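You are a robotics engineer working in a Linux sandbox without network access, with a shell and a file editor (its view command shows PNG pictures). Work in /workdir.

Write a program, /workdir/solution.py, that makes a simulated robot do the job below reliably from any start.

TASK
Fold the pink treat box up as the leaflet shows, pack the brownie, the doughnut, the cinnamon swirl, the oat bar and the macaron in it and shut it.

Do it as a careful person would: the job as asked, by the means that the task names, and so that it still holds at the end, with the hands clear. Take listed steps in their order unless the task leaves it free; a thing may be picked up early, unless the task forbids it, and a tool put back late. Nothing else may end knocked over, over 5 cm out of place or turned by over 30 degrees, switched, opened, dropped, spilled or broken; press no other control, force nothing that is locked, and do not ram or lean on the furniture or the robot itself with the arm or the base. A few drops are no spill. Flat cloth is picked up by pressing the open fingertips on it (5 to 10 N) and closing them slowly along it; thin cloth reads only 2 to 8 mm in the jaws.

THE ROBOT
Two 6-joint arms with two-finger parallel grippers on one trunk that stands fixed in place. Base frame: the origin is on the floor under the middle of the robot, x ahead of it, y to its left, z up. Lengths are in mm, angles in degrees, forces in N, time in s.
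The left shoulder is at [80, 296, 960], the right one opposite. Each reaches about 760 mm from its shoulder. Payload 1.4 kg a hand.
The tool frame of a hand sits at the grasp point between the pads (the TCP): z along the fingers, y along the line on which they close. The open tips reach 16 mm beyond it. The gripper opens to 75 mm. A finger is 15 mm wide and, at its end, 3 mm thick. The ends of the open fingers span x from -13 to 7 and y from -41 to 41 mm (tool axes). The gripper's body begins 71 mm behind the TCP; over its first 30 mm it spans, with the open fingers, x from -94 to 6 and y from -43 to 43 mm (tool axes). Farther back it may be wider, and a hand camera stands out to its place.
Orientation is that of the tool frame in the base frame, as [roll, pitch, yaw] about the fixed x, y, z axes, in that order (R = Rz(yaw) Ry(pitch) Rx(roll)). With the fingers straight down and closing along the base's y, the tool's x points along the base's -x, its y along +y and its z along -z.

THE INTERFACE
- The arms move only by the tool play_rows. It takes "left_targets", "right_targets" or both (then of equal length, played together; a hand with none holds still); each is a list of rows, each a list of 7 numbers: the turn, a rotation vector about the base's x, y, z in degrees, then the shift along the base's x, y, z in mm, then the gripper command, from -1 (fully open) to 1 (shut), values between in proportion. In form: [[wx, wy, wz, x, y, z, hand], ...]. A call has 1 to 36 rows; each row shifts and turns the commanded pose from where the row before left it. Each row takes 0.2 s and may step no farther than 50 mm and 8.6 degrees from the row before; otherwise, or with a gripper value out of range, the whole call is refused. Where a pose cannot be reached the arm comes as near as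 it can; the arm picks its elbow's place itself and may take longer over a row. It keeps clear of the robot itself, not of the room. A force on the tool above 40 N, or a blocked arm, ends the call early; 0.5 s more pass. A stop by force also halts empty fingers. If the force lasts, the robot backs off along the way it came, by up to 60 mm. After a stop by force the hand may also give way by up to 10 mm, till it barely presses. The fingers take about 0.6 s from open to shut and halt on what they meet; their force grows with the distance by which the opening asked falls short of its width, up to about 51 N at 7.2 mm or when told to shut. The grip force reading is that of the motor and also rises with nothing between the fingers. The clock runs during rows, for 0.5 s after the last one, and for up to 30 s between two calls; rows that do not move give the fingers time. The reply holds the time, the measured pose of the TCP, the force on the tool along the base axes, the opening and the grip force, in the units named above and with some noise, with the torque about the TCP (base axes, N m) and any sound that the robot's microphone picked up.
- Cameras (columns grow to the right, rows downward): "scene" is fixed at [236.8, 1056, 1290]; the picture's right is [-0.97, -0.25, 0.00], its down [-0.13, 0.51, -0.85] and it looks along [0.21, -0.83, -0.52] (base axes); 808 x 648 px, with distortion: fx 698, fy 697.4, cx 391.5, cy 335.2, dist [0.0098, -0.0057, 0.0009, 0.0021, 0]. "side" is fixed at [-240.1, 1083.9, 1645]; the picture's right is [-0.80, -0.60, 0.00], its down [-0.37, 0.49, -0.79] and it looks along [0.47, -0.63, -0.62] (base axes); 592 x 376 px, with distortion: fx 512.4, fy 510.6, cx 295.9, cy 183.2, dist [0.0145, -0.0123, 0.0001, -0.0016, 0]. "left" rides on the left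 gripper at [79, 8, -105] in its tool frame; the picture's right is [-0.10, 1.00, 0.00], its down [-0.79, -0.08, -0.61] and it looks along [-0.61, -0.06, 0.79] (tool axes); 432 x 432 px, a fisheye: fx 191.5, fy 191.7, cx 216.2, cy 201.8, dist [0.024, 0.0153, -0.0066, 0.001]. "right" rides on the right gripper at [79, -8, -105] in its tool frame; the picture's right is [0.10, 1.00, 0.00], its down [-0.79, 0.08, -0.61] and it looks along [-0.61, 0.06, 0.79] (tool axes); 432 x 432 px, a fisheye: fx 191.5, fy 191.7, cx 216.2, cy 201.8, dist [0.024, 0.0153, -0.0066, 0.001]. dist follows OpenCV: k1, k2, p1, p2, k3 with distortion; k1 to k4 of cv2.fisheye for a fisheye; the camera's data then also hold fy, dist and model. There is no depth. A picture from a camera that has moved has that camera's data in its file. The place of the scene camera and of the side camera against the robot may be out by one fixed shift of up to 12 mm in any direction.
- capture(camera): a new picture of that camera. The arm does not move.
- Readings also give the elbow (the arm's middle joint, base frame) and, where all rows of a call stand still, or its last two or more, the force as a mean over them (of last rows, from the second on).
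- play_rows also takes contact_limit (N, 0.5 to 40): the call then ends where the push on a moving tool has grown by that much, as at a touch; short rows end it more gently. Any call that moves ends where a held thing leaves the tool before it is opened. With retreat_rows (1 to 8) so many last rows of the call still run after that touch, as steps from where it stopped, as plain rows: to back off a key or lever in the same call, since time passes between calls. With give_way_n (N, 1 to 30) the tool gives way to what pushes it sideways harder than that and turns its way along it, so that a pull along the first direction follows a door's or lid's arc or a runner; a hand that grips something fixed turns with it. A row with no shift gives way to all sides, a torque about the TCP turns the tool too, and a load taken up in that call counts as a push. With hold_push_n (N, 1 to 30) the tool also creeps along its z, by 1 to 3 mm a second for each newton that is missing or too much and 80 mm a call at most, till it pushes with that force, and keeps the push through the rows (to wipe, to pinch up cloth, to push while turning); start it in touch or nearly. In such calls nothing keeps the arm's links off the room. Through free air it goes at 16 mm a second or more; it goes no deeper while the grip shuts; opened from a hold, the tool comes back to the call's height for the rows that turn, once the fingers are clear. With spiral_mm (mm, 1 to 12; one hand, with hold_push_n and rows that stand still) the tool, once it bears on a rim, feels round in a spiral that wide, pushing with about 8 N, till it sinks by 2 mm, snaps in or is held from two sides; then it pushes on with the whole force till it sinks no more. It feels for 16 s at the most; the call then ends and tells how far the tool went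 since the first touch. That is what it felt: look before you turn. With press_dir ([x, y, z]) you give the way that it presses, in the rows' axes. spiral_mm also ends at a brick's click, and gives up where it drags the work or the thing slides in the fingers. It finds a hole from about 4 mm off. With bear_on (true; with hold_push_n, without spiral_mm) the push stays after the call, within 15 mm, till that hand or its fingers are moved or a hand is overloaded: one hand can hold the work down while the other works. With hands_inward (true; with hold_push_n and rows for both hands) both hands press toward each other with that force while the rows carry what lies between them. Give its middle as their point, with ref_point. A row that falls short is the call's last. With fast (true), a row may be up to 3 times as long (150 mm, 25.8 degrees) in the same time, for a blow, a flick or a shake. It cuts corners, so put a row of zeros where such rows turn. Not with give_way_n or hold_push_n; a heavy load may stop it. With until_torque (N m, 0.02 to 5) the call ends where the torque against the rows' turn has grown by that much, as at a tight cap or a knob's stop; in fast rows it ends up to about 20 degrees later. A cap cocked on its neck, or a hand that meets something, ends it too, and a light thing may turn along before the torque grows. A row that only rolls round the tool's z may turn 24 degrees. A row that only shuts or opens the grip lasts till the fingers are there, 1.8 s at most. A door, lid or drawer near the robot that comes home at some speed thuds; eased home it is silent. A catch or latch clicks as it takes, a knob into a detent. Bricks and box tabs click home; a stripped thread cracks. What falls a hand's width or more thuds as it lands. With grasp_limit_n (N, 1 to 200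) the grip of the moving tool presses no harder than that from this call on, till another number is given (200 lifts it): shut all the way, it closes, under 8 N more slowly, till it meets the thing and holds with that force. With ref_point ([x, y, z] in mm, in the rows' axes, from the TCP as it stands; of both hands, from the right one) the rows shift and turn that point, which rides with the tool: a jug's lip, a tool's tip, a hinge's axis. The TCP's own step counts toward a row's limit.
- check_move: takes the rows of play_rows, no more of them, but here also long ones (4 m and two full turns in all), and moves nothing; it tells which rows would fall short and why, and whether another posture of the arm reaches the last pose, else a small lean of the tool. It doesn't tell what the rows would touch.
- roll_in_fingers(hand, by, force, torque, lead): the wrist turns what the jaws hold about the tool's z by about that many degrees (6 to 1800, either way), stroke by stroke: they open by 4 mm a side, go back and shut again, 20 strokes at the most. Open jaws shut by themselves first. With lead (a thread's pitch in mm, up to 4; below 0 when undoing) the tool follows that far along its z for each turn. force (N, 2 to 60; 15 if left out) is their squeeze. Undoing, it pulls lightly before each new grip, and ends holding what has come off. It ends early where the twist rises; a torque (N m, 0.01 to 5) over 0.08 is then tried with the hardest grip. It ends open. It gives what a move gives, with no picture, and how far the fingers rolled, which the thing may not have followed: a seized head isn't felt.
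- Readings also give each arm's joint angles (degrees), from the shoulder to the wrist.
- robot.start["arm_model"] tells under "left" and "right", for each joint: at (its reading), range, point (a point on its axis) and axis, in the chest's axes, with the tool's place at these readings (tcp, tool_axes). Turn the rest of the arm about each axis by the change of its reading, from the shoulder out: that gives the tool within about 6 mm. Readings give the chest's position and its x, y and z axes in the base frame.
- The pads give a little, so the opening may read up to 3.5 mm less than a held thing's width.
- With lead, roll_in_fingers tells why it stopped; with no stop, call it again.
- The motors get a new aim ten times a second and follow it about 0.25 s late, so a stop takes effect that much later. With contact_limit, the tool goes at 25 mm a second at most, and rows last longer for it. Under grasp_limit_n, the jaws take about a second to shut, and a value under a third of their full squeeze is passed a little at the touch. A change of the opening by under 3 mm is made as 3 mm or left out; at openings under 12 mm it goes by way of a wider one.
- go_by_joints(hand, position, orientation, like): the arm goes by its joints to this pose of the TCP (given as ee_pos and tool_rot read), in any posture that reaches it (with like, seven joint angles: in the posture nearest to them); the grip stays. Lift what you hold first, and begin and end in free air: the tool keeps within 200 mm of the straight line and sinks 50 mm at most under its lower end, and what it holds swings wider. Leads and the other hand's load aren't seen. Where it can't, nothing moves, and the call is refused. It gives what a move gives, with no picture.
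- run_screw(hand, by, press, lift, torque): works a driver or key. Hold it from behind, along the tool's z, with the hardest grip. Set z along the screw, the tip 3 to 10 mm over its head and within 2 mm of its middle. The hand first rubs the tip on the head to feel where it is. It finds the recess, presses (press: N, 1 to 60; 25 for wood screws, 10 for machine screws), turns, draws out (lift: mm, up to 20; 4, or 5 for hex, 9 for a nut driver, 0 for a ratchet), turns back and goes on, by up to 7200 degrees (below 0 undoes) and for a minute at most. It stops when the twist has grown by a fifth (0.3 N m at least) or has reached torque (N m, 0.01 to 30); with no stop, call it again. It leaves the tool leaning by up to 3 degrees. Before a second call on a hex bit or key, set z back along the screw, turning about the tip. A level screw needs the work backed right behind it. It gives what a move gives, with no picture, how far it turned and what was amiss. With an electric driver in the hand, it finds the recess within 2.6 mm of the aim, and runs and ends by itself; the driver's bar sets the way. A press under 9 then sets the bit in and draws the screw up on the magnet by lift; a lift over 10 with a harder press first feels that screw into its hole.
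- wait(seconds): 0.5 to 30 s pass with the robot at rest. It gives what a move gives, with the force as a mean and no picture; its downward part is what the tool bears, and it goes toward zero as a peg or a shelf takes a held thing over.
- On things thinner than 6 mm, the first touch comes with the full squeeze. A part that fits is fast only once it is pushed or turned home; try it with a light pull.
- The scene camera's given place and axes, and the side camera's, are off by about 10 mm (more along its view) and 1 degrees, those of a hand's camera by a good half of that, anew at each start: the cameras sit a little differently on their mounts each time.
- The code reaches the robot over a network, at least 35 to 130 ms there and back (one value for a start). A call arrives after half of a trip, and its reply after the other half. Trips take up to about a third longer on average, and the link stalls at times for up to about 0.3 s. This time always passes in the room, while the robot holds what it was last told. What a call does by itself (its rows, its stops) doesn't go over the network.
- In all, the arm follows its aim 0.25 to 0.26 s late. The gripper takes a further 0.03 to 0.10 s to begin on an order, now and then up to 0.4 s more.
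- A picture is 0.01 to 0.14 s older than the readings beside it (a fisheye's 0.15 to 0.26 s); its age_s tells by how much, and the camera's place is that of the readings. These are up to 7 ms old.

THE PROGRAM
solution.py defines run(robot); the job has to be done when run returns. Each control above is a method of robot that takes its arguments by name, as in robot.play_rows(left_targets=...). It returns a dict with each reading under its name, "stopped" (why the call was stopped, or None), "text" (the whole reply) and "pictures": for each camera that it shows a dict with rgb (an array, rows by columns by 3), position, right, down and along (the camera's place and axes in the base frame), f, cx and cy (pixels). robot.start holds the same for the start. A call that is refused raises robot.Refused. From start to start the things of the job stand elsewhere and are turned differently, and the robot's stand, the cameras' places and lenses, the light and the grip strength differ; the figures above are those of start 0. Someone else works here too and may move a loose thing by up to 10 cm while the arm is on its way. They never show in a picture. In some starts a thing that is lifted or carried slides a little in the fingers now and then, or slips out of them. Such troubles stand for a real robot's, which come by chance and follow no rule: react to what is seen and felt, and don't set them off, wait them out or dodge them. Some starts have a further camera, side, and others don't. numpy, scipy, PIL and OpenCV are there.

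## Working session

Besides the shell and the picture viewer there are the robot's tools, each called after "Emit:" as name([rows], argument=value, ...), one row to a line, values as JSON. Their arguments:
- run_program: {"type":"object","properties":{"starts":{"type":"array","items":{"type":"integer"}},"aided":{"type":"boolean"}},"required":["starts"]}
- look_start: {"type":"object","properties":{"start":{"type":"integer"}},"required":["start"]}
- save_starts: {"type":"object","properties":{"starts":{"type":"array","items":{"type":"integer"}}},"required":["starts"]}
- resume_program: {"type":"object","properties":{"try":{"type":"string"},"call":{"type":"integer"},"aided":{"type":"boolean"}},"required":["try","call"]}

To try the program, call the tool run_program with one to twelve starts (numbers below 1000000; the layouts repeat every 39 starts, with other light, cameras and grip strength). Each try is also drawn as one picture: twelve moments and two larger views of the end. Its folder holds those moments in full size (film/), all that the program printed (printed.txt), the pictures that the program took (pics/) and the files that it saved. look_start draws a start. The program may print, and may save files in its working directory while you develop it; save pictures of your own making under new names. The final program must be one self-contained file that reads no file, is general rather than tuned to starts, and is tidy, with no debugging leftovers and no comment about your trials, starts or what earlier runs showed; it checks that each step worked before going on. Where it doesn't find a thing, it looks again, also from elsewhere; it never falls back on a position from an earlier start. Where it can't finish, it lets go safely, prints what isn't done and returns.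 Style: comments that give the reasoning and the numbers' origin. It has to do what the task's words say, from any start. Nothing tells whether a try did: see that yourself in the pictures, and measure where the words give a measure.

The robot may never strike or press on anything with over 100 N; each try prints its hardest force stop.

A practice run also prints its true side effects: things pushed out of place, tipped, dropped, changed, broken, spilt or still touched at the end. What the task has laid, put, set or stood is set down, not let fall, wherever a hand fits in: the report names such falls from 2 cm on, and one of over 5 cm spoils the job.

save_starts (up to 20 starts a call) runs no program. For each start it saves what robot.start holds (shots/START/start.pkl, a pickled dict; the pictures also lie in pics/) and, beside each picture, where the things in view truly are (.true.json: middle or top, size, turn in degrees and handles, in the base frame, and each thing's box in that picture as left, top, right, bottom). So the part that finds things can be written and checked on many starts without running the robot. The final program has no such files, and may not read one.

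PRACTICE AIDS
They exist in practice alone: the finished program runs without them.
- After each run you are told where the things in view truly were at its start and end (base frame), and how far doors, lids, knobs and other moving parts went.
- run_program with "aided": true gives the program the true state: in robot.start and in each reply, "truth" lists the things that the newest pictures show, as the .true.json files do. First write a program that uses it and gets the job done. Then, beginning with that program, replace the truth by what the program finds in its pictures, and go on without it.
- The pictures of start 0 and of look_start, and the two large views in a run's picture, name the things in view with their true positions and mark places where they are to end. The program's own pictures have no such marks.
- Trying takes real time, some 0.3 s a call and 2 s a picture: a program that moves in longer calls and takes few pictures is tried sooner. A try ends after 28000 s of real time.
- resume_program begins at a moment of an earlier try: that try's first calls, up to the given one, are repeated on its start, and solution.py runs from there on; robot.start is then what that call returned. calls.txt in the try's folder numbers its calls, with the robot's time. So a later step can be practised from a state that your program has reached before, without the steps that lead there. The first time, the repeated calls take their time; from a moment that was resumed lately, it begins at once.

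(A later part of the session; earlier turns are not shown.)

Emit:
run_program(starts=[294,265,266,267,268,269,270,271,272,273,274,275])

```text
start 294: the program ran to its end; ended at 1359 s after 823 calls; force stops 0; side effects: none; picture: runs/135_start294/film.png
truly, at the start (base frame, mm): pink treat box middle [437.0, 117.0, 741.0], turned 7.0 degrees; brownie middle [404.0, -128.0, 766.0], turned -83.0 degrees; pink treat box inside top [437.0, 119.0, 743.0], turned 7.0 degrees; doughnut middle [489.0, -124.0, 763.0], turned -87.0 degrees; cinnamon swirl middle [574.0, -121.0, 763.0], turned -47.0 degrees; oat bar middle [432.0, -230.0, 763.0], turned 0.0 degrees; macaron middle [552.0, -225.0, 764.0], turned -87.0 degrees; pink treat box left side middle [315.0, 102.0, 741.0], turned to 0.0 degrees (shut 90.0, open 0.0); pink treat box left front ear middle [328.0, -2.0, 741.0], turned to -0.0 degrees (shut 90.0, open 0.0); pink treat box left back ear middle [303.0, 206.0, 741.0], turned to 0.0 degrees (shut 90.0, open 0.0); pink treat box front wall middle [450.0, 12.0, 741.0], turned to -0.0 degrees (shut 90.0, open 0.0); pink treat box wall top middle [454.0, -18.0, 741.0], turned to -0.0 degrees (shut 90.0, open 0.0); pink treat box back wall middle [425.0, 222.0, 741.0], turned to -0.0 degrees (shut 90.0, open 0.0); pink treat box inner wall middle [457.0, -47.0, 741.0], turned to -0.0 degrees (shut 90.0, open 0.0); pink treat box left lid wing middle [301.0, 311.0, 741.0], turned to 0.0 degrees (shut 90.0, open 0.0); pink treat box right side middle [560.0, 132.0, 741.0], turned to 0.0 degrees (shut 90.0, open 0.0)
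truly, at the end (base frame, mm): pink treat box middle [401.0, 59.0, 741.0], turned -3.0 degrees; brownie middle [353.0, 43.0, 757.0], turned -3.0 degrees; pink treat box inside top [401.0, 60.0, 743.0], turned -3.0 degrees; doughnut middle [353.0, 103.0, 754.0], turned -86.0 degrees; cinnamon swirl middle [462.0, 101.0, 754.0], turned -34.0 degrees; oat bar middle [440.0, 38.0, 754.0], turned -3.0 degrees; macaron middle [399.0, 112.0, 755.0], turned 5.0 degrees; pink treat box left back ear middle [337.0, 138.0, 768.0], turned to 89.5 degrees (shut 90.0, open 0.0); pink treat box back wall middle [404.0, 139.0, 768.0], turned to 87.6 degrees (shut 90.0, open 0.0); serving board middle [490.0, -180.0, 746.0], turned -87.0 degrees; pink treat box right back ear middle [472.0, 132.0, 768.0], turned to 89.5 degrees (shut 90.0, open 0.0); pink treat box left lid wing middle [311.0, 67.0, 774.0], turned to 94.9 degrees (shut 90.0, open 0.0); pink treat box lid middle [401.0, 66.0, 794.0], turned to 92.5 degrees (shut 90.0, open 0.0); pink treat box left side middle [304.0, 63.0, 768.0], turned to 89.4 degrees (shut 90.0, open 0.0); pink treat box left front ear middle [330.0, -14.0, 768.0], turned to 89.6 degrees (shut 90.0, open 0.0); pink treat box wall top middle [397.0, -17.0, 795.0], turned to 88.2 degrees (shut 90.0, open 0.0)
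truly, parts that move: pink treat box left side turns from 90 (shut) to 0 (open) degrees: 0 at the start, 0 to 135.5 on the way, 89.4 at the end; pink treat box left front ear turns from 90 (shut) to 0 (open) degrees: -0 at the start, -1.5 to 154.2 on the way, 89.6 at the end; pink treat box left back ear turns from 90 (shut) to 0 (open) degrees: 0 at the start, -1.5 to 153.9 on the way, 89.5 at the end; pink treat box front wall turns from 90 (shut) to 0 (open) degrees: -0 at the start, -0.1 to 90.9 on the way, 89.5 at the end; pink treat box wall top turns from 90 (shut) to 0 (open) degrees: -0 at the start, -0.1 to 92.8 on the way, 88.2 at the end; pink treat box back wall turns from 90 (shut) to 0 (open) degrees: -0 at the start, -0.9 to 90.5 on the way, 87.6 at the end; pink treat box inner wall turns from 90 (shut) to 0 (open) degrees: -0 at the start, -0 to 126.6 on the way, 91.1 at the end; pink treat box left lid wing turns from 90 (shut) to 0 (open) degrees: 0 at the start, 0 to 160.6 on the way, 94.9 at the end
The box is folded, packed and shut.

start 265: the program ran to its end; ended at 1280 s after 800 calls; force stops 0; side effects: none; picture: runs/135_start265/film.png
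truly, at the start (base frame, mm): pink treat box middle [431.0, 155.0, 741.0], turned 10.0 degrees; brownie middle [451.0, -120.0, 766.0], turned -91.0 degrees; pink treat box inside top [430.0, 157.0, 743.0], turned 10.0 degrees; doughnut middle [535.0, -127.0, 763.0], turned -95.0 degrees; cinnamon swirl middle [620.0, -135.0, 763.0], turned -55.0 degrees; oat bar middle [465.0, -225.0, 763.0], turned -8.0 degrees; macaron middle [584.0, -235.0, 764.0], turned -95.0 degrees; pink treat box left side middle [309.0, 134.0, 741.0], turned to 0.0 degrees (shut 90.0, open 0.0); pink treat box left front ear middle [328.0, 31.0, 741.0], turned to -0.0 degrees (shut 90.0, open 0.0); pink treat box left back ear middle [291.0, 237.0, 741.0], turned to 0.0 degrees (shut 90.0, open 0.0); pink treat box front wall middle [449.0, 51.0, 741.0], turned to -0.0 degrees (shut 90.0, open 0.0); pink treat box back wall middle [412.0, 260.0, 741.0], turned to -0.0 degrees (shut 90.0, open 0.0); pink treat box wall top middle [454.0, 22.0, 741.0], turned to -0.0 degrees (shut 90.0, open 0.0); pink treat box inner wall middle [459.0, -7.0, 741.0], turned to -0.0 degrees (shut 90.0, open 0.0); pink treat box left lid wing middle [283.0, 342.0, 741.0], turned to 0.0 degrees (shut 90.0, open 0.0); pink treat box lid middle [394.0, 359.0, 741.0], turned to 0.0 degrees (shut 90.0, open 0.0)
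truly, at the end (base frame, mm): pink treat box middle [377.0, 87.0, 741.0], turned -2.0 degrees; brownie middle [329.0, 71.0, 757.0], turned -2.0 degrees; pink treat box inside top [377.0, 89.0, 743.0], turned -2.0 degrees; doughnut middle [328.0, 131.0, 754.0], turned -21.0 degrees; cinnamon swirl middle [436.0, 127.0, 754.0], turned -28.0 degrees; oat bar middle [409.0, 66.0, 754.0], turned -3.0 degrees; macaron middle [376.0, 135.0, 755.0], turned -9.0 degrees; pink treat box left back ear middle [313.0, 166.0, 768.0], turned to 89.5 degrees (shut 90.0, open 0.0); pink treat box back wall middle [380.0, 167.0, 768.0], turned to 87.7 degrees (shut 90.0, open 0.0); pink treat box right back ear middle [447.0, 160.0, 768.0], turned to 89.5 degrees (shut 90.0, open 0.0); serving board middle [529.0, -182.0, 746.0], turned -95.0 degrees; pink treat box lid middle [377.0, 94.0, 793.0], turned to 93.4 degrees (shut 90.0, open 0.0); pink treat box left lid wing middle [287.0, 95.0, 773.0], turned to 95.8 degrees (shut 90.0, open 0.0); pink treat box left side middle [280.0, 91.0, 768.0], turned to 89.5 degrees (shut 90.0, open 0.0); pink treat box right lid wing middle [465.0, 87.0, 773.0], turned to 99.2 degrees (shut 90.0, open 0.0); pink treat box right side middle [473.0, 83.0, 768.0], turned to 89.5 degrees (shut 90.0, open 0.0)
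truly, parts that move: pink treat box left side turns from 90 (shut) to 0 (open) degrees: 0 at the start, 0 to 134.6 on the way, 89.5 at the end; pink treat box left front ear turns from 90 (shut) to 0 (open) degrees: -0 at the start, -0.6 to 152.7 on the way, 89.6 at the end; pink treat box left back ear turns from 90 (shut) to 0 (open) degrees: 0 at the start, -0.7 to 154.9 on the way, 89.5 at the end; pink treat box front wall turns from 90 (shut) to 0 (open) degrees: -0 at the start, -0.1 to 91.7 on the way, 89.5 at the end; pink treat box back wall turns from 90 (shut) to 0 (open) degrees: -0 at the start, -1.2 to 90.5 on the way, 87.7 at the end; pink treat box wall top turns from 90 (shut) to 0 (open) degrees: -0 at the start, -0.1 to 92.4 on the way, 88.4 at the end; pink treat box inner wall turns from 90 (shut) to 0 (open) degrees: -0 at the start, -0 to 123.7 on the way, 90.9 at the end; pink treat box left lid wing turns from 90 (shut) to 0 (open) degrees: 0 at the start, 0 to 162 on the way, 95.8 at the end
The box is folded, packed and shut.

start 266: the program ran to its end; ended at 1243 s after 773 calls; force stops 0; side effects: none; picture: runs/135_start266/film.png
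truly, at the start (base frame, mm): pink treat box middle [381.0, 222.0, 741.0], turned -14.0 degrees; brownie middle [373.0, -23.0, 766.0], turned -87.0 degrees; pink treat box inside top [382.0, 224.0, 743.0], turned -14.0 degrees; doughnut middle [458.0, -25.0, 763.0], turned -91.0 degrees; cinnamon swirl middle [543.0, -27.0, 763.0], turned -51.0 degrees; oat bar middle [394.0, -126.0, 763.0], turned -4.0 degrees; macaron middle [514.0, -129.0, 764.0], turned -91.0 degrees; pink treat box front wall middle [357.0, 120.0, 741.0], turned to -0.0 degrees (shut 90.0, open 0.0); pink treat box left side middle [262.0, 251.0, 741.0], turned to -0.0 degrees (shut 90.0, open 0.0); pink treat box wall top middle [350.0, 91.0, 741.0], turned to -0.0 degrees (shut 90.0, open 0.0); pink treat box left front ear middle [237.0, 149.0, 741.0], turned to -0.0 degrees (shut 90.0, open 0.0); pink treat box back wall middle [406.0, 325.0, 741.0], turned to -0.0 degrees (shut 90.0, open 0.0); pink treat box inner wall middle [343.0, 62.0, 741.0], turned to -0.0 degrees (shut 90.0, open 0.0); pink treat box left back ear middle [287.0, 353.0, 741.0], turned to 0.0 degrees (shut 90.0, open 0.0); pink treat box right side middle [501.0, 193.0, 741.0], turned to 0.0 degrees (shut 90.0, open 0.0); pink treat box right front ear middle [476.0, 91.0, 741.0], turned to -0.0 degrees (shut 90.0, open 0.0)
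truly, at the end (base frame, mm): pink treat box middle [387.0, 125.0, 741.0], turned -1.0 degrees; brownie middle [340.0, 108.0, 757.0], turned -1.0 degrees; pink treat box inside top [387.0, 127.0, 743.0], turned -1.0 degrees; doughnut middle [336.0, 165.0, 754.0], turned -90.0 degrees; cinnamon swirl middle [432.0, 159.0, 754.0], turned 20.0 degrees; oat bar middle [423.0, 102.0, 754.0], turned -1.0 degrees; macaron middle [386.0, 173.0, 755.0], turned -19.0 degrees; pink treat box left back ear middle [321.0, 202.0, 768.0], turned to 89.5 degrees (shut 90.0, open 0.0); pink treat box back wall middle [389.0, 205.0, 768.0], turned to 87.7 degrees (shut 90.0, open 0.0); pink treat box right back ear middle [456.0, 200.0, 768.0], turned to 89.5 degrees (shut 90.0, open 0.0); pink treat box lid middle [388.0, 132.0, 793.0], turned to 93.5 degrees (shut 90.0, open 0.0); pink treat box left lid wing middle [298.0, 130.0, 773.0], turned to 95.7 degrees (shut 90.0, open 0.0); pink treat box left side middle [291.0, 126.0, 768.0], turned to 89.5 degrees (shut 90.0, open 0.0); pink treat box right lid wing middle [477.0, 128.0, 773.0], turned to 97.9 degrees (shut 90.0, open 0.0); pink treat box right side middle [484.0, 123.0, 768.0], turned to 89.9 degrees (shut 90.0, open 0.0); serving board middle [455.0, -80.0, 746.0], turned -91.0 degrees
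truly, parts that move: pink treat box front wall turns from 90 (shut) to 0 (open) degrees: -0 at the start, -0.1 to 90.8 on the way, 89.5 at the end; pink treat box left side turns from 90 (shut) to 0 (open) degrees: -0 at the start, -0 to 134.7 on the way, 89.5 at the end; pink treat box wall top turns from 90 (shut) to 0 (open) degrees: -0 at the start, -0.1 to 92.7 on the way, 88.7 at the end; pink treat box left front ear turns from 90 (shut) to 0 (open) degrees: -0 at the start, -0.7 to 154.7 on the way, 89.6 at the end; pink treat box back wall turns from 90 (shut) to 0 (open) degrees: -0 at the start, -0.7 to 90.5 on the way, 87.7 at the end; pink treat box inner wall turns from 90 (shut) to 0 (open) degrees: -0 at the start, -0 to 124.4 on the way, 90.6 at the end; pink treat box left back ear turns from 90 (shut) to 0 (open) degrees: 0 at the start, -0.7 to 153.7 on the way, 89.5 at the end; pink treat box right side turns from 90 (shut) to 0 (open) degrees: 0 at the start, 0 to 134.7 on the way, 89.9 at the end
The box is folded, packed and shut.

start 267: the program ran to its end; ended at 1278 s after 808 calls; force stops 0; side effects: none; picture: runs/135_start267/film.png
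truly, at the start (base frame, mm): pink treat box middle [400.0, 278.0, 741.0], turned 7.0 degrees; brownie middle [222.0, -67.0, 766.0], turned -76.0 degrees; pink treat box inside top [400.0, 279.0, 743.0], turned 7.0 degrees; doughnut middle [305.0, -51.0, 763.0], turned -80.0 degrees; cinnamon swirl middle [389.0, -36.0, 763.0], turned -40.0 degrees; oat bar middle [263.0, -164.0, 763.0], turned 7.0 degrees; macaron middle [381.0, -142.0, 764.0], turned -80.0 degrees; serving board middle [313.0, -106.0, 746.0], turned -80.0 degrees; pink treat box left front ear middle [292.0, 158.0, 741.0], turned to -0.0 degrees (shut 90.0, open 0.0); pink treat box front wall middle [414.0, 173.0, 741.0], turned to -0.0 degrees (shut 90.0, open 0.0); pink treat box left side middle [278.0, 262.0, 741.0], turned to 0.0 degrees (shut 90.0, open 0.0); pink treat box wall top middle [418.0, 143.0, 741.0], turned to -0.0 degrees (shut 90.0, open 0.0); pink treat box inner wall middle [421.0, 114.0, 741.0], turned to -0.0 degrees (shut 90.0, open 0.0); pink treat box left back ear middle [265.0, 366.0, 741.0], turned to 0.0 degrees (shut 90.0, open 0.0); pink treat box back wall middle [387.0, 383.0, 741.0], turned to -0.0 degrees (shut 90.0, open 0.0); pink treat box right front ear middle [536.0, 189.0, 741.0], turned to -0.0 degrees (shut 90.0, open 0.0)
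truly, at the end (base frame, mm): pink treat box middle [391.0, 104.0, 741.0], turned -1.0 degrees; brownie middle [343.0, 88.0, 757.0], turned 179.0 degrees; pink treat box inside top [391.0, 106.0, 743.0], turned -1.0 degrees; doughnut middle [340.0, 148.0, 754.0], turned -79.0 degrees; cinnamon swirl middle [441.0, 142.0, 754.0], turned -40.0 degrees; oat bar middle [421.0, 82.0, 754.0], turned -3.0 degrees; macaron middle [390.0, 155.0, 755.0], turned -6.0 degrees; pink treat box left back ear middle [325.0, 182.0, 768.0], turned to 89.5 degrees (shut 90.0, open 0.0); pink treat box back wall middle [393.0, 184.0, 768.0], turned to 87.7 degrees (shut 90.0, open 0.0); serving board middle [313.0, -106.0, 746.0], turned -80.0 degrees; pink treat box right back ear middle [460.0, 179.0, 768.0], turned to 89.5 degrees (shut 90.0, open 0.0); pink treat box lid middle [391.0, 111.0, 794.0], turned to 92.7 degrees (shut 90.0, open 0.0); pink treat box left lid wing middle [301.0, 110.0, 774.0], turned to 95.0 degrees (shut 90.0, open 0.0); pink treat box left side middle [294.0, 106.0, 768.0], turned to 89.3 degrees (shut 90.0, open 0.0); pink treat box right lid wing middle [480.0, 106.0, 774.0], turned to 99.2 degrees (shut 90.0, open 0.0); pink treat box right side middle [487.0, 102.0, 768.0], turned to 89.5 degrees (shut 90.0, open 0.0)
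truly, parts that move: pink treat box left front ear turns from 90 (shut) to 0 (open) degrees: -0 at the start, -0.7 to 151.9 on the way, 89.6 at the end; pink treat box front wall turns from 90 (shut) to 0 (open) degrees: -0 at the start, -0.1 to 90.8 on the way, 89.5 at the end; pink treat box left side turns from 90 (shut) to 0 (open) degrees: 0 at the start, 0 to 134.6 on the way, 89.3 at the end; pink treat box wall top turns from 90 (shut) to 0 (open) degrees: -0 at the start, -0 to 89.8 on the way, 88.1 at the end; pink treat box inner wall turns from 90 (shut) to 0 (open) degrees: -0 at the start, -0 to 125.4 on the way, 91.1 at the end; pink treat box left back ear turns from 90 (shut) to 0 (open) degrees: 0 at the start, -0.7 to 154.5 on the way, 89.5 at the end; pink treat box back wall turns from 90 (shut) to 0 (open) degrees: -0 at the start, -0.7 to 90.5 on the way, 87.7 at the end; pink treat box right front ear turns from 90 (shut) to 0 (open) degrees: -0 at the start, -0.7 to 151.3 on the way, 89.6 at the end
The box is folded, packed and shut.

start 268: the program ran to its end; ended at 1315 s after 792 calls; force stops 0; side effects: none; picture: runs/135_start268/film.png
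truly, at the start (base frame, mm): pink treat box middle [470.0, 197.0, 741.0], turned -5.0 degrees; brownie middle [410.0, -74.0, 766.0], turned -82.0 degrees; pink treat box inside top [470.0, 199.0, 743.0], turned -5.0 degrees; doughnut middle [495.0, -67.0, 763.0], turned -86.0 degrees; cinnamon swirl middle [580.0, -61.0, 763.0], turned -46.0 degrees; oat bar middle [441.0, -175.0, 763.0], turned 1.0 degrees; macaron middle [561.0, -166.0, 764.0], turned -86.0 degrees; pink treat box left front ear middle [339.0, 102.0, 741.0], turned to -0.0 degrees (shut 90.0, open 0.0); pink treat box left side middle [347.0, 207.0, 741.0], turned to 0.0 degrees (shut 90.0, open 0.0); pink treat box front wall middle [461.0, 92.0, 741.0], turned to -0.0 degrees (shut 90.0, open 0.0); pink treat box wall top middle [459.0, 62.0, 741.0], turned to -0.0 degrees (shut 90.0, open 0.0); pink treat box inner wall middle [457.0, 32.0, 741.0], turned to -0.0 degrees (shut 90.0, open 0.0); pink treat box left back ear middle [356.0, 311.0, 741.0], turned to 0.0 degrees (shut 90.0, open 0.0); pink treat box back wall middle [478.0, 302.0, 741.0], turned to -0.0 degrees (shut 90.0, open 0.0); pink treat box right front ear middle [584.0, 82.0, 741.0], turned to -0.0 degrees (shut 90.0, open 0.0); pink treat box right side middle [592.0, 187.0, 741.0], turned to 0.0 degrees (shut 90.0, open 0.0)
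truly, at the end (base frame, mm): pink treat box middle [384.0, 94.0, 741.0], turned -2.0 degrees; brownie middle [335.0, 80.0, 757.0], turned -2.0 degrees; pink treat box inside top [384.0, 96.0, 743.0], turned -2.0 degrees; doughnut middle [336.0, 137.0, 754.0], turned -85.0 degrees; cinnamon swirl middle [441.0, 133.0, 754.0], turned -63.0 degrees; oat bar middle [417.0, 71.0, 754.0], turned -2.0 degrees; macaron middle [383.0, 143.0, 755.0], turned -89.0 degrees; pink treat box left back ear middle [319.0, 172.0, 768.0], turned to 89.5 degrees (shut 90.0, open 0.0); pink treat box back wall middle [387.0, 174.0, 768.0], turned to 87.7 degrees (shut 90.0, open 0.0); pink treat box right back ear middle [454.0, 168.0, 768.0], turned to 89.5 degrees (shut 90.0, open 0.0); pink treat box lid middle [384.0, 101.0, 793.0], turned to 93.5 degrees (shut 90.0, open 0.0); pink treat box left lid wing middle [293.0, 102.0, 773.0], turned to 94.6 degrees (shut 90.0, open 0.0); pink treat box left side middle [287.0, 98.0, 768.0], turned to 89.5 degrees (shut 90.0, open 0.0); serving board middle [497.0, -122.0, 746.0], turned -86.0 degrees; pink treat box right lid wing middle [473.0, 95.0, 773.0], turned to 98.3 degrees (shut 90.0, open 0.0); pink treat box right side middle [480.0, 91.0, 768.0], turned to 89.6 degrees (shut 90.0, open 0.0)
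truly, parts that move: pink treat box left front ear turns from 90 (shut) to 0 (open) degrees: -0 at the start, -0.4 to 153.9 on the way, 89.6 at the end; pink treat box left side turns from 90 (shut) to 0 (open) degrees: 0 at the start, 0 to 134.4 on the way, 89.5 at the end; pink treat box front wall turns from 90 (shut) to 0 (open) degrees: -0 at the start, -0.1 to 90.8 on the way, 89.5 at the end; pink treat box wall top turns from 90 (shut) to 0 (open) degrees: -0 at the start, -0.1 to 91 on the way, 88.5 at the end; pink treat box inner wall turns from 90 (shut) to 0 (open) degrees: -0 at the start, -0 to 124.6 on the way, 90.7 at the end; pink treat box left back ear turns from 90 (shut) to 0 (open) degrees: 0 at the start, -0.7 to 153.5 on the way, 89.5 at the end; pink treat box back wall turns from 90 (shut) to 0 (open) degrees: -0 at the start, -0.5 to 90.5 on the way, 87.7 at the end; pink treat box right front ear turns from 90 (shut) to 0 (open) degrees: -0 at the start, -0.8 to 152.5 on the way, 89.6 at the end
The box is folded, packed and shut.

start 269: the program ran to its end; ended at 1254 s after 781 calls; force stops 0; side effects: none; picture: runs/135_start269/film.png
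truly, at the start (base frame, mm): pink treat box middle [408.0, 330.0, 741.0], turned 10.0 degrees; brownie middle [450.0, -68.0, 766.0], turned 105.0 degrees; pink treat box inside top [408.0, 331.0, 743.0], turned 10.0 degrees; doughnut middle [367.0, -85.0, 763.0], turned 101.0 degrees; cinnamon swirl middle [283.0, -101.0, 763.0], turned 141.0 degrees; oat bar middle [407.0, 29.0, 763.0], turned -172.0 degrees; macaron middle [289.0, 5.0, 764.0], turned 101.0 degrees; pink treat box left side middle [287.0, 308.0, 741.0], turned to 0.0 degrees (shut 90.0, open 0.0); pink treat box left front ear middle [305.0, 205.0, 741.0], turned to -0.0 degrees (shut 90.0, open 0.0); pink treat box front wall middle [427.0, 225.0, 741.0], turned to -0.0 degrees (shut 90.0, open 0.0); pink treat box left back ear middle [269.0, 412.0, 741.0], turned to 0.0 degrees (shut 90.0, open 0.0); pink treat box wall top middle [432.0, 196.0, 741.0], turned to -0.0 degrees (shut 90.0, open 0.0); pink treat box inner wall middle [437.0, 167.0, 741.0], turned to -0.0 degrees (shut 90.0, open 0.0); pink treat box back wall middle [390.0, 434.0, 741.0], turned to -0.0 degrees (shut 90.0, open 0.0); pink treat box right side middle [530.0, 351.0, 741.0], turned to 0.0 degrees (shut 90.0, open 0.0); pink treat box left lid wing middle [261.0, 516.0, 741.0], turned to 0.0 degrees (shut 90.0, open 0.0)
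truly, at the end (base frame, mm): pink treat box middle [383.0, 166.0, 741.0], turned -1.0 degrees; brownie middle [336.0, 153.0, 757.0], turned 179.0 degrees; pink treat box inside top [384.0, 168.0, 743.0], turned -1.0 degrees; doughnut middle [330.0, 210.0, 754.0], turned 118.0 degrees; cinnamon swirl middle [434.0, 205.0, 754.0], turned 81.0 degrees; oat bar middle [412.0, 146.0, 754.0], turned 179.0 degrees; macaron middle [383.0, 214.0, 755.0], turned -34.0 degrees; pink treat box left back ear middle [318.0, 244.0, 768.0], turned to 89.5 degrees (shut 90.0, open 0.0); pink treat box back wall middle [385.0, 246.0, 768.0], turned to 87.9 degrees (shut 90.0, open 0.0); pink treat box right back ear middle [453.0, 241.0, 768.0], turned to 89.5 degrees (shut 90.0, open 0.0); pink treat box lid middle [384.0, 173.0, 794.0], turned to 92.6 degrees (shut 90.0, open 0.0); pink treat box left lid wing middle [294.0, 172.0, 774.0], turned to 96.5 degrees (shut 90.0, open 0.0); pink treat box left side middle [287.0, 169.0, 768.0], turned to 89.3 degrees (shut 90.0, open 0.0); pink treat box right lid wing middle [472.0, 168.0, 774.0], turned to 98.8 degrees (shut 90.0, open 0.0); pink treat box right side middle [480.0, 164.0, 768.0], turned to 89.3 degrees (shut 90.0, open 0.0); pink treat box wall top middle [382.0, 90.0, 795.0], turned to 88.1 degrees (shut 90.0, open 0.0)
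truly, parts that move: pink treat box left side turns from 90 (shut) to 0 (open) degrees: 0 at the start, 0 to 134.7 on the way, 89.3 at the end; pink treat box left front ear turns from 90 (shut) to 0 (open) degrees: -0 at the start, -0.8 to 151.4 on the way, 89.6 at the end; pink treat box front wall turns from 90 (shut) to 0 (open) degrees: -0 at the start, -0.1 to 90.8 on the way, 89.5 at the end; pink treat box left back ear turns from 90 (shut) to 0 (open) degrees: 0 at the start, -0.9 to 154.4 on the way, 89.5 at the end; pink treat box wall top turns from 90 (shut) to 0 (open) degrees: -0 at the start, -0.1 to 89.6 on the way, 88.1 at the end; pink treat box inner wall turns from 90 (shut) to 0 (open) degrees: -0 at the start, -0 to 125.1 on the way, 91.2 at the end; pink treat box back wall turns from 90 (shut) to 0 (open) degrees: -0 at the start, -0.9 to 90.5 on the way, 87.9 at the end; pink treat box right side turns from 90 (shut) to 0 (open) degrees: 0 at the start, 0 to 134.7 on the way, 89.3 at the end
The box is folded, packed and shut.

start 270: the program ran to its end; ended at 1330 s after 812 calls; force stops 1, the hardest at 40 N; side effects: none; picture: runs/135_start270/film.png
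truly, at the start (base frame, mm): pink treat box middle [472.0, 172.0, 741.0], turned 12.0 degrees; brownie middle [406.0, -130.0, 766.0], turned -83.0 degrees; pink treat box inside top [471.0, 174.0, 743.0], turned 12.0 degrees; doughnut middle [491.0, -125.0, 763.0], turned -87.0 degrees; cinnamon swirl middle [576.0, -121.0, 763.0], turned -47.0 degrees; oat bar middle [435.0, -231.0, 763.0], turned 0.0 degrees; macaron middle [554.0, -225.0, 764.0], turned -87.0 degrees; pink treat box left side middle [351.0, 146.0, 741.0], turned to 0.0 degrees (shut 90.0, open 0.0); pink treat box left front ear middle [374.0, 43.0, 741.0], turned to -0.0 degrees (shut 90.0, open 0.0); pink treat box left back ear middle [329.0, 249.0, 741.0], turned to 0.0 degrees (shut 90.0, open 0.0); pink treat box front wall middle [494.0, 69.0, 741.0], turned to -0.0 degrees (shut 90.0, open 0.0); pink treat box wall top middle [500.0, 39.0, 741.0], turned to -0.0 degrees (shut 90.0, open 0.0); pink treat box inner wall middle [507.0, 11.0, 741.0], turned to -0.0 degrees (shut 90.0, open 0.0); pink treat box back wall middle [449.0, 275.0, 741.0], turned to -0.0 degrees (shut 90.0, open 0.0); pink treat box left lid wing middle [318.0, 353.0, 741.0], turned to 0.0 degrees (shut 90.0, open 0.0); serving board middle [492.0, -180.0, 746.0], turned -87.0 degrees
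truly, at the end (base frame, mm): pink treat box middle [407.0, 84.0, 741.0], turned -3.0 degrees; brownie middle [360.0, 69.0, 757.0], turned -3.0 degrees; pink treat box inside top [407.0, 86.0, 743.0], turned -3.0 degrees; doughnut middle [360.0, 129.0, 754.0], turned -87.0 degrees; cinnamon swirl middle [468.0, 123.0, 754.0], turned -34.0 degrees; oat bar middle [437.0, 63.0, 754.0], turned -4.0 degrees; macaron middle [408.0, 133.0, 755.0], turned -15.0 degrees; pink treat box left back ear middle [345.0, 164.0, 768.0], turned to 89.5 degrees (shut 90.0, open 0.0); pink treat box back wall middle [412.0, 164.0, 768.0], turned to 87.9 degrees (shut 90.0, open 0.0); serving board middle [492.0, -180.0, 746.0], turned -87.0 degrees; pink treat box right back ear middle [479.0, 156.0, 768.0], turned to 89.5 degrees (shut 90.0, open 0.0); pink treat box left lid wing middle [317.0, 93.0, 772.0], turned to 94.2 degrees (shut 90.0, open 0.0); pink treat box lid middle [408.0, 91.0, 792.0], turned to 93.7 degrees (shut 90.0, open 0.0); pink treat box left side middle [311.0, 90.0, 768.0], turned to 89.5 degrees (shut 90.0, open 0.0); pink treat box right lid wing middle [496.0, 83.0, 772.0], turned to 98.9 degrees (shut 90.0, open 0.0); pink treat box right side middle [504.0, 78.0, 768.0], turned to 89.9 degrees (shut 90.0, open 0.0)
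truly, parts that move: pink treat box left side turns from 90 (shut) to 0 (open) degrees: 0 at the start, 0 to 134.8 on the way, 89.5 at the end; pink treat box left front ear turns from 90 (shut) to 0 (open) degrees: -0 at the start, -0.7 to 153.5 on the way, 89.6 at the end; pink treat box left back ear turns from 90 (shut) to 0 (open) degrees: 0 at the start, -0.7 to 152 on the way, 89.5 at the end; pink treat box front wall turns from 90 (shut) to 0 (open) degrees: -0 at the start, -0.1 to 90.8 on the way, 89.5 at the end; pink treat box wall top turns from 90 (shut) to 0 (open) degrees: -0 at the start, -0 to 91.8 on the way, 87.4 at the end; pink treat box inner wall turns from 90 (shut) to 0 (open) degrees: -0 at the start, -0 to 125 on the way, 91.9 at the end; pink treat box back wall turns from 90 (shut) to 0 (open) degrees: -0 at the start, -0.8 to 90.5 on the way, 87.9 at the end; pink treat box left lid wing turns from 90 (shut) to 0 (open) degrees: 0 at the start, 0 to 159.6 on the way, 94.2 at the end
The box is folded, packed and shut.

start 271: the program ran to its end; ended at 1294 s after 779 calls; force stops 0; side effects: none; picture: runs/135_start271/film.png
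truly, at the start (base frame, mm): pink treat box middle [347.0, 326.0, 741.0], turned -4.0 degrees; brownie middle [295.0, -6.0, 766.0], turned -74.0 degrees; pink treat box inside top [347.0, 328.0, 743.0], turned -4.0 degrees; doughnut middle [377.0, 12.0, 763.0], turned -78.0 degrees; cinnamon swirl middle [461.0, 30.0, 763.0], turned -38.0 degrees; oat bar middle [339.0, -102.0, 763.0], turned 9.0 degrees; macaron middle [456.0, -76.0, 764.0], turned -78.0 degrees; pink treat box front wall middle [340.0, 221.0, 741.0], turned to -0.0 degrees (shut 90.0, open 0.0); pink treat box left front ear middle [217.0, 230.0, 741.0], turned to -0.0 degrees (shut 90.0, open 0.0); pink treat box wall top middle [338.0, 191.0, 741.0], turned to -0.0 degrees (shut 90.0, open 0.0); pink treat box left side middle [224.0, 335.0, 741.0], turned to 0.0 degrees (shut 90.0, open 0.0); pink treat box inner wall middle [336.0, 161.0, 741.0], turned to -0.0 degrees (shut 90.0, open 0.0); pink treat box back wall middle [355.0, 432.0, 741.0], turned to -0.0 degrees (shut 90.0, open 0.0); pink treat box left back ear middle [232.0, 440.0, 741.0], turned to 0.0 degrees (shut 90.0, open 0.0); pink treat box right front ear middle [463.0, 213.0, 741.0], turned to -0.0 degrees (shut 90.0, open 0.0); pink treat box right side middle [470.0, 317.0, 741.0], turned to 0.0 degrees (shut 90.0, open 0.0)
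truly, at the end (base frame, mm): pink treat box middle [380.0, 151.0, 741.0], turned 1.0 degrees; brownie middle [333.0, 131.0, 757.0], turned 1.0 degrees; pink treat box inside top [380.0, 153.0, 743.0], turned 1.0 degrees; doughnut middle [330.0, 188.0, 754.0], turned -76.0 degrees; cinnamon swirl middle [431.0, 194.0, 754.0], turned 54.0 degrees; oat bar middle [409.0, 133.0, 754.0], turned 2.0 degrees; macaron middle [378.0, 187.0, 755.0], turned 0.0 degrees; pink treat box left back ear middle [312.0, 226.0, 768.0], turned to 89.5 degrees (shut 90.0, open 0.0); pink treat box back wall middle [379.0, 232.0, 768.0], turned to 87.7 degrees (shut 90.0, open 0.0); pink treat box right back ear middle [447.0, 229.0, 768.0], turned to 89.5 degrees (shut 90.0, open 0.0); pink treat box lid middle [380.0, 159.0, 793.0], turned to 93.4 degrees (shut 90.0, open 0.0); pink treat box left lid wing middle [291.0, 154.0, 773.0], turned to 96.3 degrees (shut 90.0, open 0.0); pink treat box left side middle [284.0, 150.0, 768.0], turned to 89.5 degrees (shut 90.0, open 0.0); pink treat box right lid wing middle [469.0, 157.0, 773.0], turned to 99.8 degrees (shut 90.0, open 0.0); pink treat box right side middle [477.0, 153.0, 768.0], turned to 89.5 degrees (shut 90.0, open 0.0); pink treat box wall top middle [382.0, 75.0, 795.0], turned to 87.8 degrees (shut 90.0, open 0.0)
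truly, parts that move: pink treat box front wall turns from 90 (shut) to 0 (open) degrees: -0 at the start, -0.1 to 90.8 on the way, 89.5 at the end; pink treat box left front ear turns from 90 (shut) to 0 (open) degrees: -0 at the start, -0.2 to 149.1 on the way, 89.6 at the end; pink treat box wall top turns from 90 (shut) to 0 (open) degrees: -0 at the start, -0.2 to 92.3 on the way, 87.8 at the end; pink treat box left side turns from 90 (shut) to 0 (open) degrees: 0 at the start, 0 to 134.3 on the way, 89.5 at the end; pink treat box inner wall turns from 90 (shut) to 0 (open) degrees: -0 at the start, -0 to 125.7 on the way, 91.4 at the end; pink treat box back wall turns from 90 (shut) to 0 (open) degrees: -0 at the start, -1.2 to 90.5 on the way, 87.7 at the end; pink treat box left back ear turns from 90 (shut) to 0 (open) degrees: 0 at the start, -0.4 to 152.5 on the way, 89.5 at the end; pink treat box right front ear turns from 90 (shut) to 0 (open) degrees: -0 at the start, -1.2 to 153.5 on the way, 89.6 at the end
The box is folded, packed and shut.

start 272: the program ran to its end; ended at 1357 s after 844 calls; force stops 2, the hardest at 40 N; side effects: none; picture: runs/135_start272/film.png
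truly, at the start (base frame, mm): pink treat box middle [504.0, 83.0, 741.0], turned 2.0 degrees; brownie middle [360.0, -181.0, 766.0], turned -97.0 degrees; pink treat box inside top [504.0, 85.0, 743.0], turned 2.0 degrees; doughnut middle [443.0, -197.0, 763.0], turned -101.0 degrees; cinnamon swirl middle [527.0, -214.0, 763.0], turned -61.0 degrees; oat bar middle [363.0, -287.0, 763.0], turned -14.0 degrees; macaron middle [481.0, -310.0, 764.0], turned -101.0 degrees; serving board middle [431.0, -251.0, 746.0], turned -101.0 degrees; pink treat box left front ear middle [386.0, -27.0, 741.0], turned to -0.0 degrees (shut 90.0, open 0.0); pink treat box left side middle [381.0, 78.0, 741.0], turned to 0.0 degrees (shut 90.0, open 0.0); pink treat box left back ear middle [378.0, 183.0, 741.0], turned to 0.0 degrees (shut 90.0, open 0.0); pink treat box inner wall middle [511.0, -82.0, 741.0], turned to -0.0 degrees (shut 90.0, open 0.0); pink treat box front wall middle [508.0, -23.0, 741.0], turned to -0.0 degrees (shut 90.0, open 0.0); pink treat box wall top middle [510.0, -53.0, 741.0], turned to -0.0 degrees (shut 90.0, open 0.0); pink treat box back wall middle [500.0, 189.0, 741.0], turned to -0.0 degrees (shut 90.0, open 0.0); pink treat box left lid wing middle [384.0, 288.0, 741.0], turned to 0.0 degrees (shut 90.0, open 0.0)
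truly, at the end (base frame, mm): pink treat box middle [384.0, 82.0, 741.0], turned -1.0 degrees; brownie middle [336.0, 66.0, 757.0], turned -91.0 degrees; pink treat box inside top [384.0, 84.0, 743.0], turned -1.0 degrees; doughnut middle [333.0, 125.0, 754.0], turned -99.0 degrees; cinnamon swirl middle [439.0, 123.0, 754.0], turned -62.0 degrees; oat bar middle [416.0, 63.0, 754.0], turned -2.0 degrees; macaron middle [383.0, 132.0, 755.0], turned -14.0 degrees; serving board middle [431.0, -251.0, 746.0], turned -101.0 degrees; pink treat box left back ear middle [318.0, 160.0, 768.0], turned to 89.5 degrees (shut 90.0, open 0.0); pink treat box back wall middle [385.0, 162.0, 768.0], turned to 87.9 degrees (shut 90.0, open 0.0); pink treat box right back ear middle [453.0, 157.0, 768.0], turned to 89.5 degrees (shut 90.0, open 0.0); pink treat box lid middle [384.0, 89.0, 793.0], turned to 92.9 degrees (shut 90.0, open 0.0); pink treat box left lid wing middle [294.0, 88.0, 773.0], turned to 95.8 degrees (shut 90.0, open 0.0); pink treat box left side middle [287.0, 84.0, 768.0], turned to 89.4 degrees (shut 90.0, open 0.0); red t-shirt middle [523.0, 740.0, 742.0], its own corners (two of the hem, then the upper outer ends) [[289.0, 577.0, 742.0], [294.0, 910.0, 742.0], [642.0, 990.0, 743.0], [634.0, 485.0, 743.0]], the middle of its top edge [726.0, 736.0, 742.0], 100% lying open; pink treat box right lid wing middle [472.0, 84.0, 773.0], turned to 100.2 degrees (shut 90.0, open 0.0)
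truly, parts that move: pink treat box left front ear turns from 90 (shut) to 0 (open) degrees: -0 at the start, -0.5 to 154.9 on the way, 89.6 at the end; pink treat box left side turns from 90 (shut) to 0 (open) degrees: 0 at the start, 0 to 134.7 on the way, 89.4 at the end; pink treat box left back ear turns from 90 (shut) to 0 (open) degrees: 0 at the start, -0.6 to 154.1 on the way, 89.5 at the end; pink treat box inner wall turns from 90 (shut) to 0 (open) degrees: -0 at the start, -0 to 125 on the way, 90.9 at the end; pink treat box front wall turns from 90 (shut) to 0 (open) degrees: -0 at the start, -0.1 to 90.8 on the way, 89.5 at the end; pink treat box wall top turns from 90 (shut) to 0 (open) degrees: -0 at the start, -0.1 to 92.2 on the way, 88.3 at the end; pink treat box back wall turns from 90 (shut) to 0 (open) degrees: -0 at the start, -1 to 90.5 on the way, 87.9 at the end; pink treat box left lid wing turns from 90 (shut) to 0 (open) degrees: 0 at the start, 0 to 162 on the way, 95.8 at the end
The box is folded, packed and shut.

start 273: the program ran to its end; ended at 1367 s after 830 calls; force stops 1, the hardest at 40 N; side effects: none; picture: runs/135_start273/film.png
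truly, at the start (base frame, mm): pink treat box middle [440.0, 357.0, 741.0], turned -30.0 degrees; brownie middle [532.0, -56.0, 766.0], turned 117.0 degrees; pink treat box inside top [441.0, 358.0, 743.0], turned -30.0 degrees; doughnut middle [455.0, -89.0, 763.0], turned 113.0 degrees; cinnamon swirl middle [376.0, -123.0, 763.0], turned 153.0 degrees; oat bar middle [471.0, 29.0, 763.0], turned -160.0 degrees; macaron middle [361.0, -17.0, 764.0], turned 113.0 degrees; pink treat box front wall middle [387.0, 265.0, 741.0], turned to -0.0 degrees (shut 90.0, open 0.0); pink treat box wall top middle [372.0, 239.0, 741.0], turned to -0.0 degrees (shut 90.0, open 0.0); pink treat box inner wall middle [358.0, 214.0, 741.0], turned to -0.0 degrees (shut 90.0, open 0.0); pink treat box right front ear middle [494.0, 205.0, 741.0], turned to -0.0 degrees (shut 90.0, open 0.0); pink treat box left front ear middle [281.0, 327.0, 741.0], turned to -0.0 degrees (shut 90.0, open 0.0); pink treat box right side middle [547.0, 296.0, 741.0], turned to 0.0 degrees (shut 90.0, open 0.0); pink treat box left side middle [333.0, 418.0, 741.0], turned to 0.0 degrees (shut 90.0, open 0.0); pink treat box back wall middle [492.0, 449.0, 741.0], turned to -0.0 degrees (shut 90.0, open 0.0); pink treat box right back ear middle [599.0, 387.0, 741.0], turned to 0.0 degrees (shut 90.0, open 0.0)
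truly, at the end (base frame, mm): pink treat box middle [391.0, 171.0, 741.0], turned -1.0 degrees; brownie middle [343.0, 153.0, 757.0], turned 179.0 degrees; pink treat box inside top [391.0, 172.0, 743.0], turned -1.0 degrees; doughnut middle [338.0, 213.0, 754.0], turned 129.0 degrees; cinnamon swirl middle [436.0, 205.0, 754.0], turned -176.0 degrees; oat bar middle [420.0, 149.0, 754.0], turned 179.0 degrees; macaron middle [390.0, 217.0, 755.0], turned 23.0 degrees; pink treat box left back ear middle [325.0, 248.0, 768.0], turned to 89.5 degrees (shut 90.0, open 0.0); pink treat box back wall middle [392.0, 251.0, 768.0], turned to 87.7 degrees (shut 90.0, open 0.0); pink treat box right back ear middle [459.0, 245.0, 768.0], turned to 89.5 degrees (shut 90.0, open 0.0); pink treat box lid middle [391.0, 178.0, 793.0], turned to 93.0 degrees (shut 90.0, open 0.0); pink treat box left lid wing middle [301.0, 176.0, 773.0], turned to 96.9 degrees (shut 90.0, open 0.0); pink treat box left side middle [294.0, 172.0, 768.0], turned to 89.4 degrees (shut 90.0, open 0.0); pink treat box right lid wing middle [480.0, 173.0, 773.0], turned to 99.0 degrees (shut 90.0, open 0.0); pink treat box right side middle [487.0, 169.0, 768.0], turned to 89.8 degrees (shut 90.0, open 0.0); pink treat box wall top middle [390.0, 95.0, 795.0], turned to 87.4 degrees (shut 90.0, open 0.0)
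truly, parts that move: pink treat box front wall turns from 90 (shut) to 0 (open) degrees: -0 at the start, -0.1 to 90.6 on the way, 89.5 at the end; pink treat box wall top turns from 90 (shut) to 0 (open) degrees: -0 at the start, -0.3 to 91.9 on the way, 87.4 at the end; pink treat box inner wall turns from 90 (shut) to 0 (open) degrees: -0 at the start, -0 to 125.9 on the way, 91.8 at the end; pink treat box right front ear turns from 90 (shut) to 0 (open) degrees: -0 at the start, -1.4 to 152.9 on the way, 89.6 at the end; pink treat box left front ear turns from 90 (shut) to 0 (open) degrees: -0 at the start, -0.3 to 150.3 on the way, 89.6 at the end; pink treat box right side turns from 90 (shut) to 0 (open) degrees: 0 at the start, 0 to 135.4 on the way, 89.8 at the end; pink treat box left side turns from 90 (shut) to 0 (open) degrees: 0 at the start, 0 to 134.1 on the way, 89.4 at the end; pink treat box back wall turns from 90 (shut) to 0 (open) degrees: -0 at the start, -0.9 to 90.5 on the way, 87.7 at the end
fold the lid's left wing: the box is out of reach
The box is folded, packed and shut.

start 274: the program ran to its end; ended at 1298 s after 782 calls; force stops 0; side effects: none; picture: runs/135_start274/film.png
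truly, at the start (base frame, mm): pink treat box middle [395.0, 230.0, 741.0], turned -2.0 degrees; brownie middle [275.0, -77.0, 766.0], turned -86.0 degrees; pink treat box inside top [395.0, 232.0, 743.0], turned -2.0 degrees; doughnut middle [359.0, -76.0, 763.0], turned -90.0 degrees; cinnamon swirl middle [445.0, -76.0, 763.0], turned -50.0 degrees; oat bar middle [299.0, -180.0, 763.0], turned -3.0 degrees; macaron middle [419.0, -179.0, 764.0], turned -90.0 degrees; pink treat box front wall middle [391.0, 124.0, 741.0], turned to -0.0 degrees (shut 90.0, open 0.0); pink treat box left side middle [272.0, 235.0, 741.0], turned to 0.0 degrees (shut 90.0, open 0.0); pink treat box wall top middle [390.0, 95.0, 741.0], turned to -0.0 degrees (shut 90.0, open 0.0); pink treat box left front ear middle [268.0, 130.0, 741.0], turned to -0.0 degrees (shut 90.0, open 0.0); serving board middle [358.0, -132.0, 746.0], turned -90.0 degrees; pink treat box inner wall middle [389.0, 65.0, 741.0], turned to -0.0 degrees (shut 90.0, open 0.0); pink treat box back wall middle [400.0, 336.0, 741.0], turned to -0.0 degrees (shut 90.0, open 0.0); pink treat box left back ear middle [277.0, 340.0, 741.0], turned to 0.0 degrees (shut 90.0, open 0.0); pink treat box right side middle [518.0, 225.0, 741.0], turned to 0.0 degrees (shut 90.0, open 0.0)
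truly, at the end (base frame, mm): pink treat box middle [386.0, 88.0, 741.0], turned -2.0 degrees; brownie middle [339.0, 72.0, 757.0], turned -92.0 degrees; pink treat box inside top [386.0, 90.0, 743.0], turned -2.0 degrees; doughnut middle [335.0, 132.0, 754.0], turned -89.0 degrees; cinnamon swirl middle [442.0, 126.0, 754.0], turned -52.0 degrees; oat bar middle [418.0, 66.0, 754.0], turned -3.0 degrees; macaron middle [388.0, 136.0, 755.0], turned -17.0 degrees; pink treat box left back ear middle [322.0, 167.0, 768.0], turned to 89.9 degrees (shut 90.0, open 0.0); pink treat box back wall middle [389.0, 168.0, 768.0], turned to 88.1 degrees (shut 90.0, open 0.0); serving board middle [358.0, -132.0, 746.0], turned -90.0 degrees; pink treat box right back ear middle [457.0, 162.0, 768.0], turned to 89.5 degrees (shut 90.0, open 0.0); pink treat box lid middle [387.0, 95.0, 792.0], turned to 93.7 degrees (shut 90.0, open 0.0); pink treat box left lid wing middle [297.0, 96.0, 772.0], turned to 96.3 degrees (shut 90.0, open 0.0); pink treat box left side middle [290.0, 92.0, 768.0], turned to 89.6 degrees (shut 90.0, open 0.0); pink treat box right lid wing middle [475.0, 89.0, 772.0], turned to 99.2 degrees (shut 90.0, open 0.0); pink treat box right side middle [483.0, 85.0, 768.0], turned to 89.6 degrees (shut 90.0, open 0.0)
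truly, parts that move: pink treat box front wall turns from 90 (shut) to 0 (open) degrees: -0 at the start, -0.1 to 90.8 on the way, 89.5 at the end; pink treat box left side turns from 90 (shut) to 0 (open) degrees: 0 at the start, 0 to 134.3 on the way, 89.6 at the end; pink treat box wall top turns from 90 (shut) to 0 (open) degrees: -0 at the start, -0.1 to 92.2 on the way, 88.2 at the end; pink treat box left front ear turns from 90 (shut) to 0 (open) degrees: -0 at the start, -0.3 to 153.4 on the way, 89.6 at the end; pink treat box inner wall turns from 90 (shut) to 0 (open) degrees: -0 at the start, -0.1 to 125.9 on the way, 91.1 at the end; pink treat box back wall turns from 90 (shut) to 0 (open) degrees: -0 at the start, -0.9 to 90.5 on the way, 88.1 at the end; pink treat box left back ear turns from 90 (shut) to 0 (open) degrees: 0 at the start, -0.7 to 152.6 on the way, 89.9 at the end; pink treat box right side turns from 90 (shut) to 0 (open) degrees: 0 at the start, 0 to 134.8 on the way, 89.6 at the end
The box is folded, packed and shut.

start 275: the program ran to its end; ended at 1372 s after 817 calls; force stops 0; side effects: none; picture: runs/135_start275/film.png
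truly, at the start (base frame, mm): pink treat box middle [512.0, 190.0, 741.0], turned 34.0 degrees; brownie middle [436.0, -80.0, 766.0], turned -85.0 degrees; pink treat box inside top [511.0, 192.0, 743.0], turned 34.0 degrees; doughnut middle [521.0, -79.0, 763.0], turned -89.0 degrees; cinnamon swirl middle [606.0, -77.0, 763.0], turned -49.0 degrees; oat bar middle [461.0, -183.0, 763.0], turned -2.0 degrees; macaron middle [581.0, -181.0, 764.0], turned -89.0 degrees; pink treat box left back ear middle [351.0, 208.0, 741.0], turned to 0.0 degrees (shut 90.0, open 0.0); pink treat box left side middle [410.0, 121.0, 741.0], turned to 0.0 degrees (shut 90.0, open 0.0); pink treat box left lid wing middle [301.0, 301.0, 741.0], turned to 0.0 degrees (shut 90.0, open 0.0); pink treat box left front ear middle [469.0, 34.0, 741.0], turned to -0.0 degrees (shut 90.0, open 0.0); pink treat box back wall middle [453.0, 278.0, 741.0], turned to -0.0 degrees (shut 90.0, open 0.0); pink treat box lid middle [396.0, 361.0, 741.0], turned to -0.0 degrees (shut 90.0, open 0.0); pink treat box front wall middle [571.0, 103.0, 741.0], turned to -0.0 degrees (shut 90.0, open 0.0); pink treat box wall top middle [588.0, 78.0, 741.0], turned to -0.0 degrees (shut 90.0, open 0.0); pink treat box inner wall middle [604.0, 53.0, 741.0], turned to -0.0 degrees (shut 90.0, open 0.0)
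truly, at the end (base frame, mm): pink treat box middle [413.0, 73.0, 741.0], turned -1.0 degrees; brownie middle [365.0, 58.0, 757.0], turned -1.0 degrees; pink treat box inside top [413.0, 75.0, 743.0], turned -1.0 degrees; doughnut middle [362.0, 115.0, 754.0], turned -117.0 degrees; cinnamon swirl middle [460.0, 113.0, 754.0], turned -71.0 degrees; oat bar middle [445.0, 54.0, 754.0], turned -1.0 degrees; macaron middle [411.0, 122.0, 755.0], turned -16.0 degrees; pink treat box left back ear middle [346.0, 150.0, 768.0], turned to 89.5 degrees (shut 90.0, open 0.0); pink treat box back wall middle [414.0, 154.0, 768.0], turned to 87.7 degrees (shut 90.0, open 0.0); pink treat box right back ear middle [481.0, 148.0, 768.0], turned to 89.5 degrees (shut 90.0, open 0.0); serving board middle [520.0, -134.0, 746.0], turned -89.0 degrees; pink treat box lid middle [413.0, 80.0, 793.0], turned to 93.5 degrees (shut 90.0, open 0.0); pink treat box left lid wing middle [323.0, 79.0, 773.0], turned to 96.0 degrees (shut 90.0, open 0.0); pink treat box left side middle [316.0, 75.0, 768.0], turned to 89.6 degrees (shut 90.0, open 0.0); pink treat box wall top middle [412.0, -3.0, 795.0], turned to 89.1 degrees (shut 90.0, open 0.0); pink treat box left front ear middle [344.0, -2.0, 768.0], turned to 89.6 degrees (shut 90.0, open 0.0)
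truly, parts that move: pink treat box left back ear turns from 90 (shut) to 0 (open) degrees: 0 at the start, -0.8 to 154.1 on the way, 89.5 at the end; pink treat box left side turns from 90 (shut) to 0 (open) degrees: 0 at the start, 0 to 134.8 on the way, 89.6 at the end; pink treat box left lid wing turns from 90 (shut) to 0 (open) degrees: 0 at the start, 0 to 162 on the way, 96 at the end; pink treat box left front ear turns from 90 (shut) to 0 (open) degrees: -0 at the start, -0.7 to 152.3 on the way, 89.6 at the end; pink treat box back wall turns from 90 (shut) to 0 (open) degrees: -0 at the start, -0.9 to 90.5 on the way, 87.7 at the end; pink treat box lid turns from 90 (shut) to 0 (open) degrees: -0 at the start, -0.5 to 93.5 on the way, 93.5 at the end; pink treat box front wall turns from 90 (shut) to 0 (open) degrees: -0 at the start, -0.1 to 90.6 on the way, 89.5 at the end; pink treat box wall top turns from 90 (shut) to 0 (open) degrees: -0 at the start, -0.1 to 94.3 on the way, 89.1 at the end
The box is folded, packed and shut.
```

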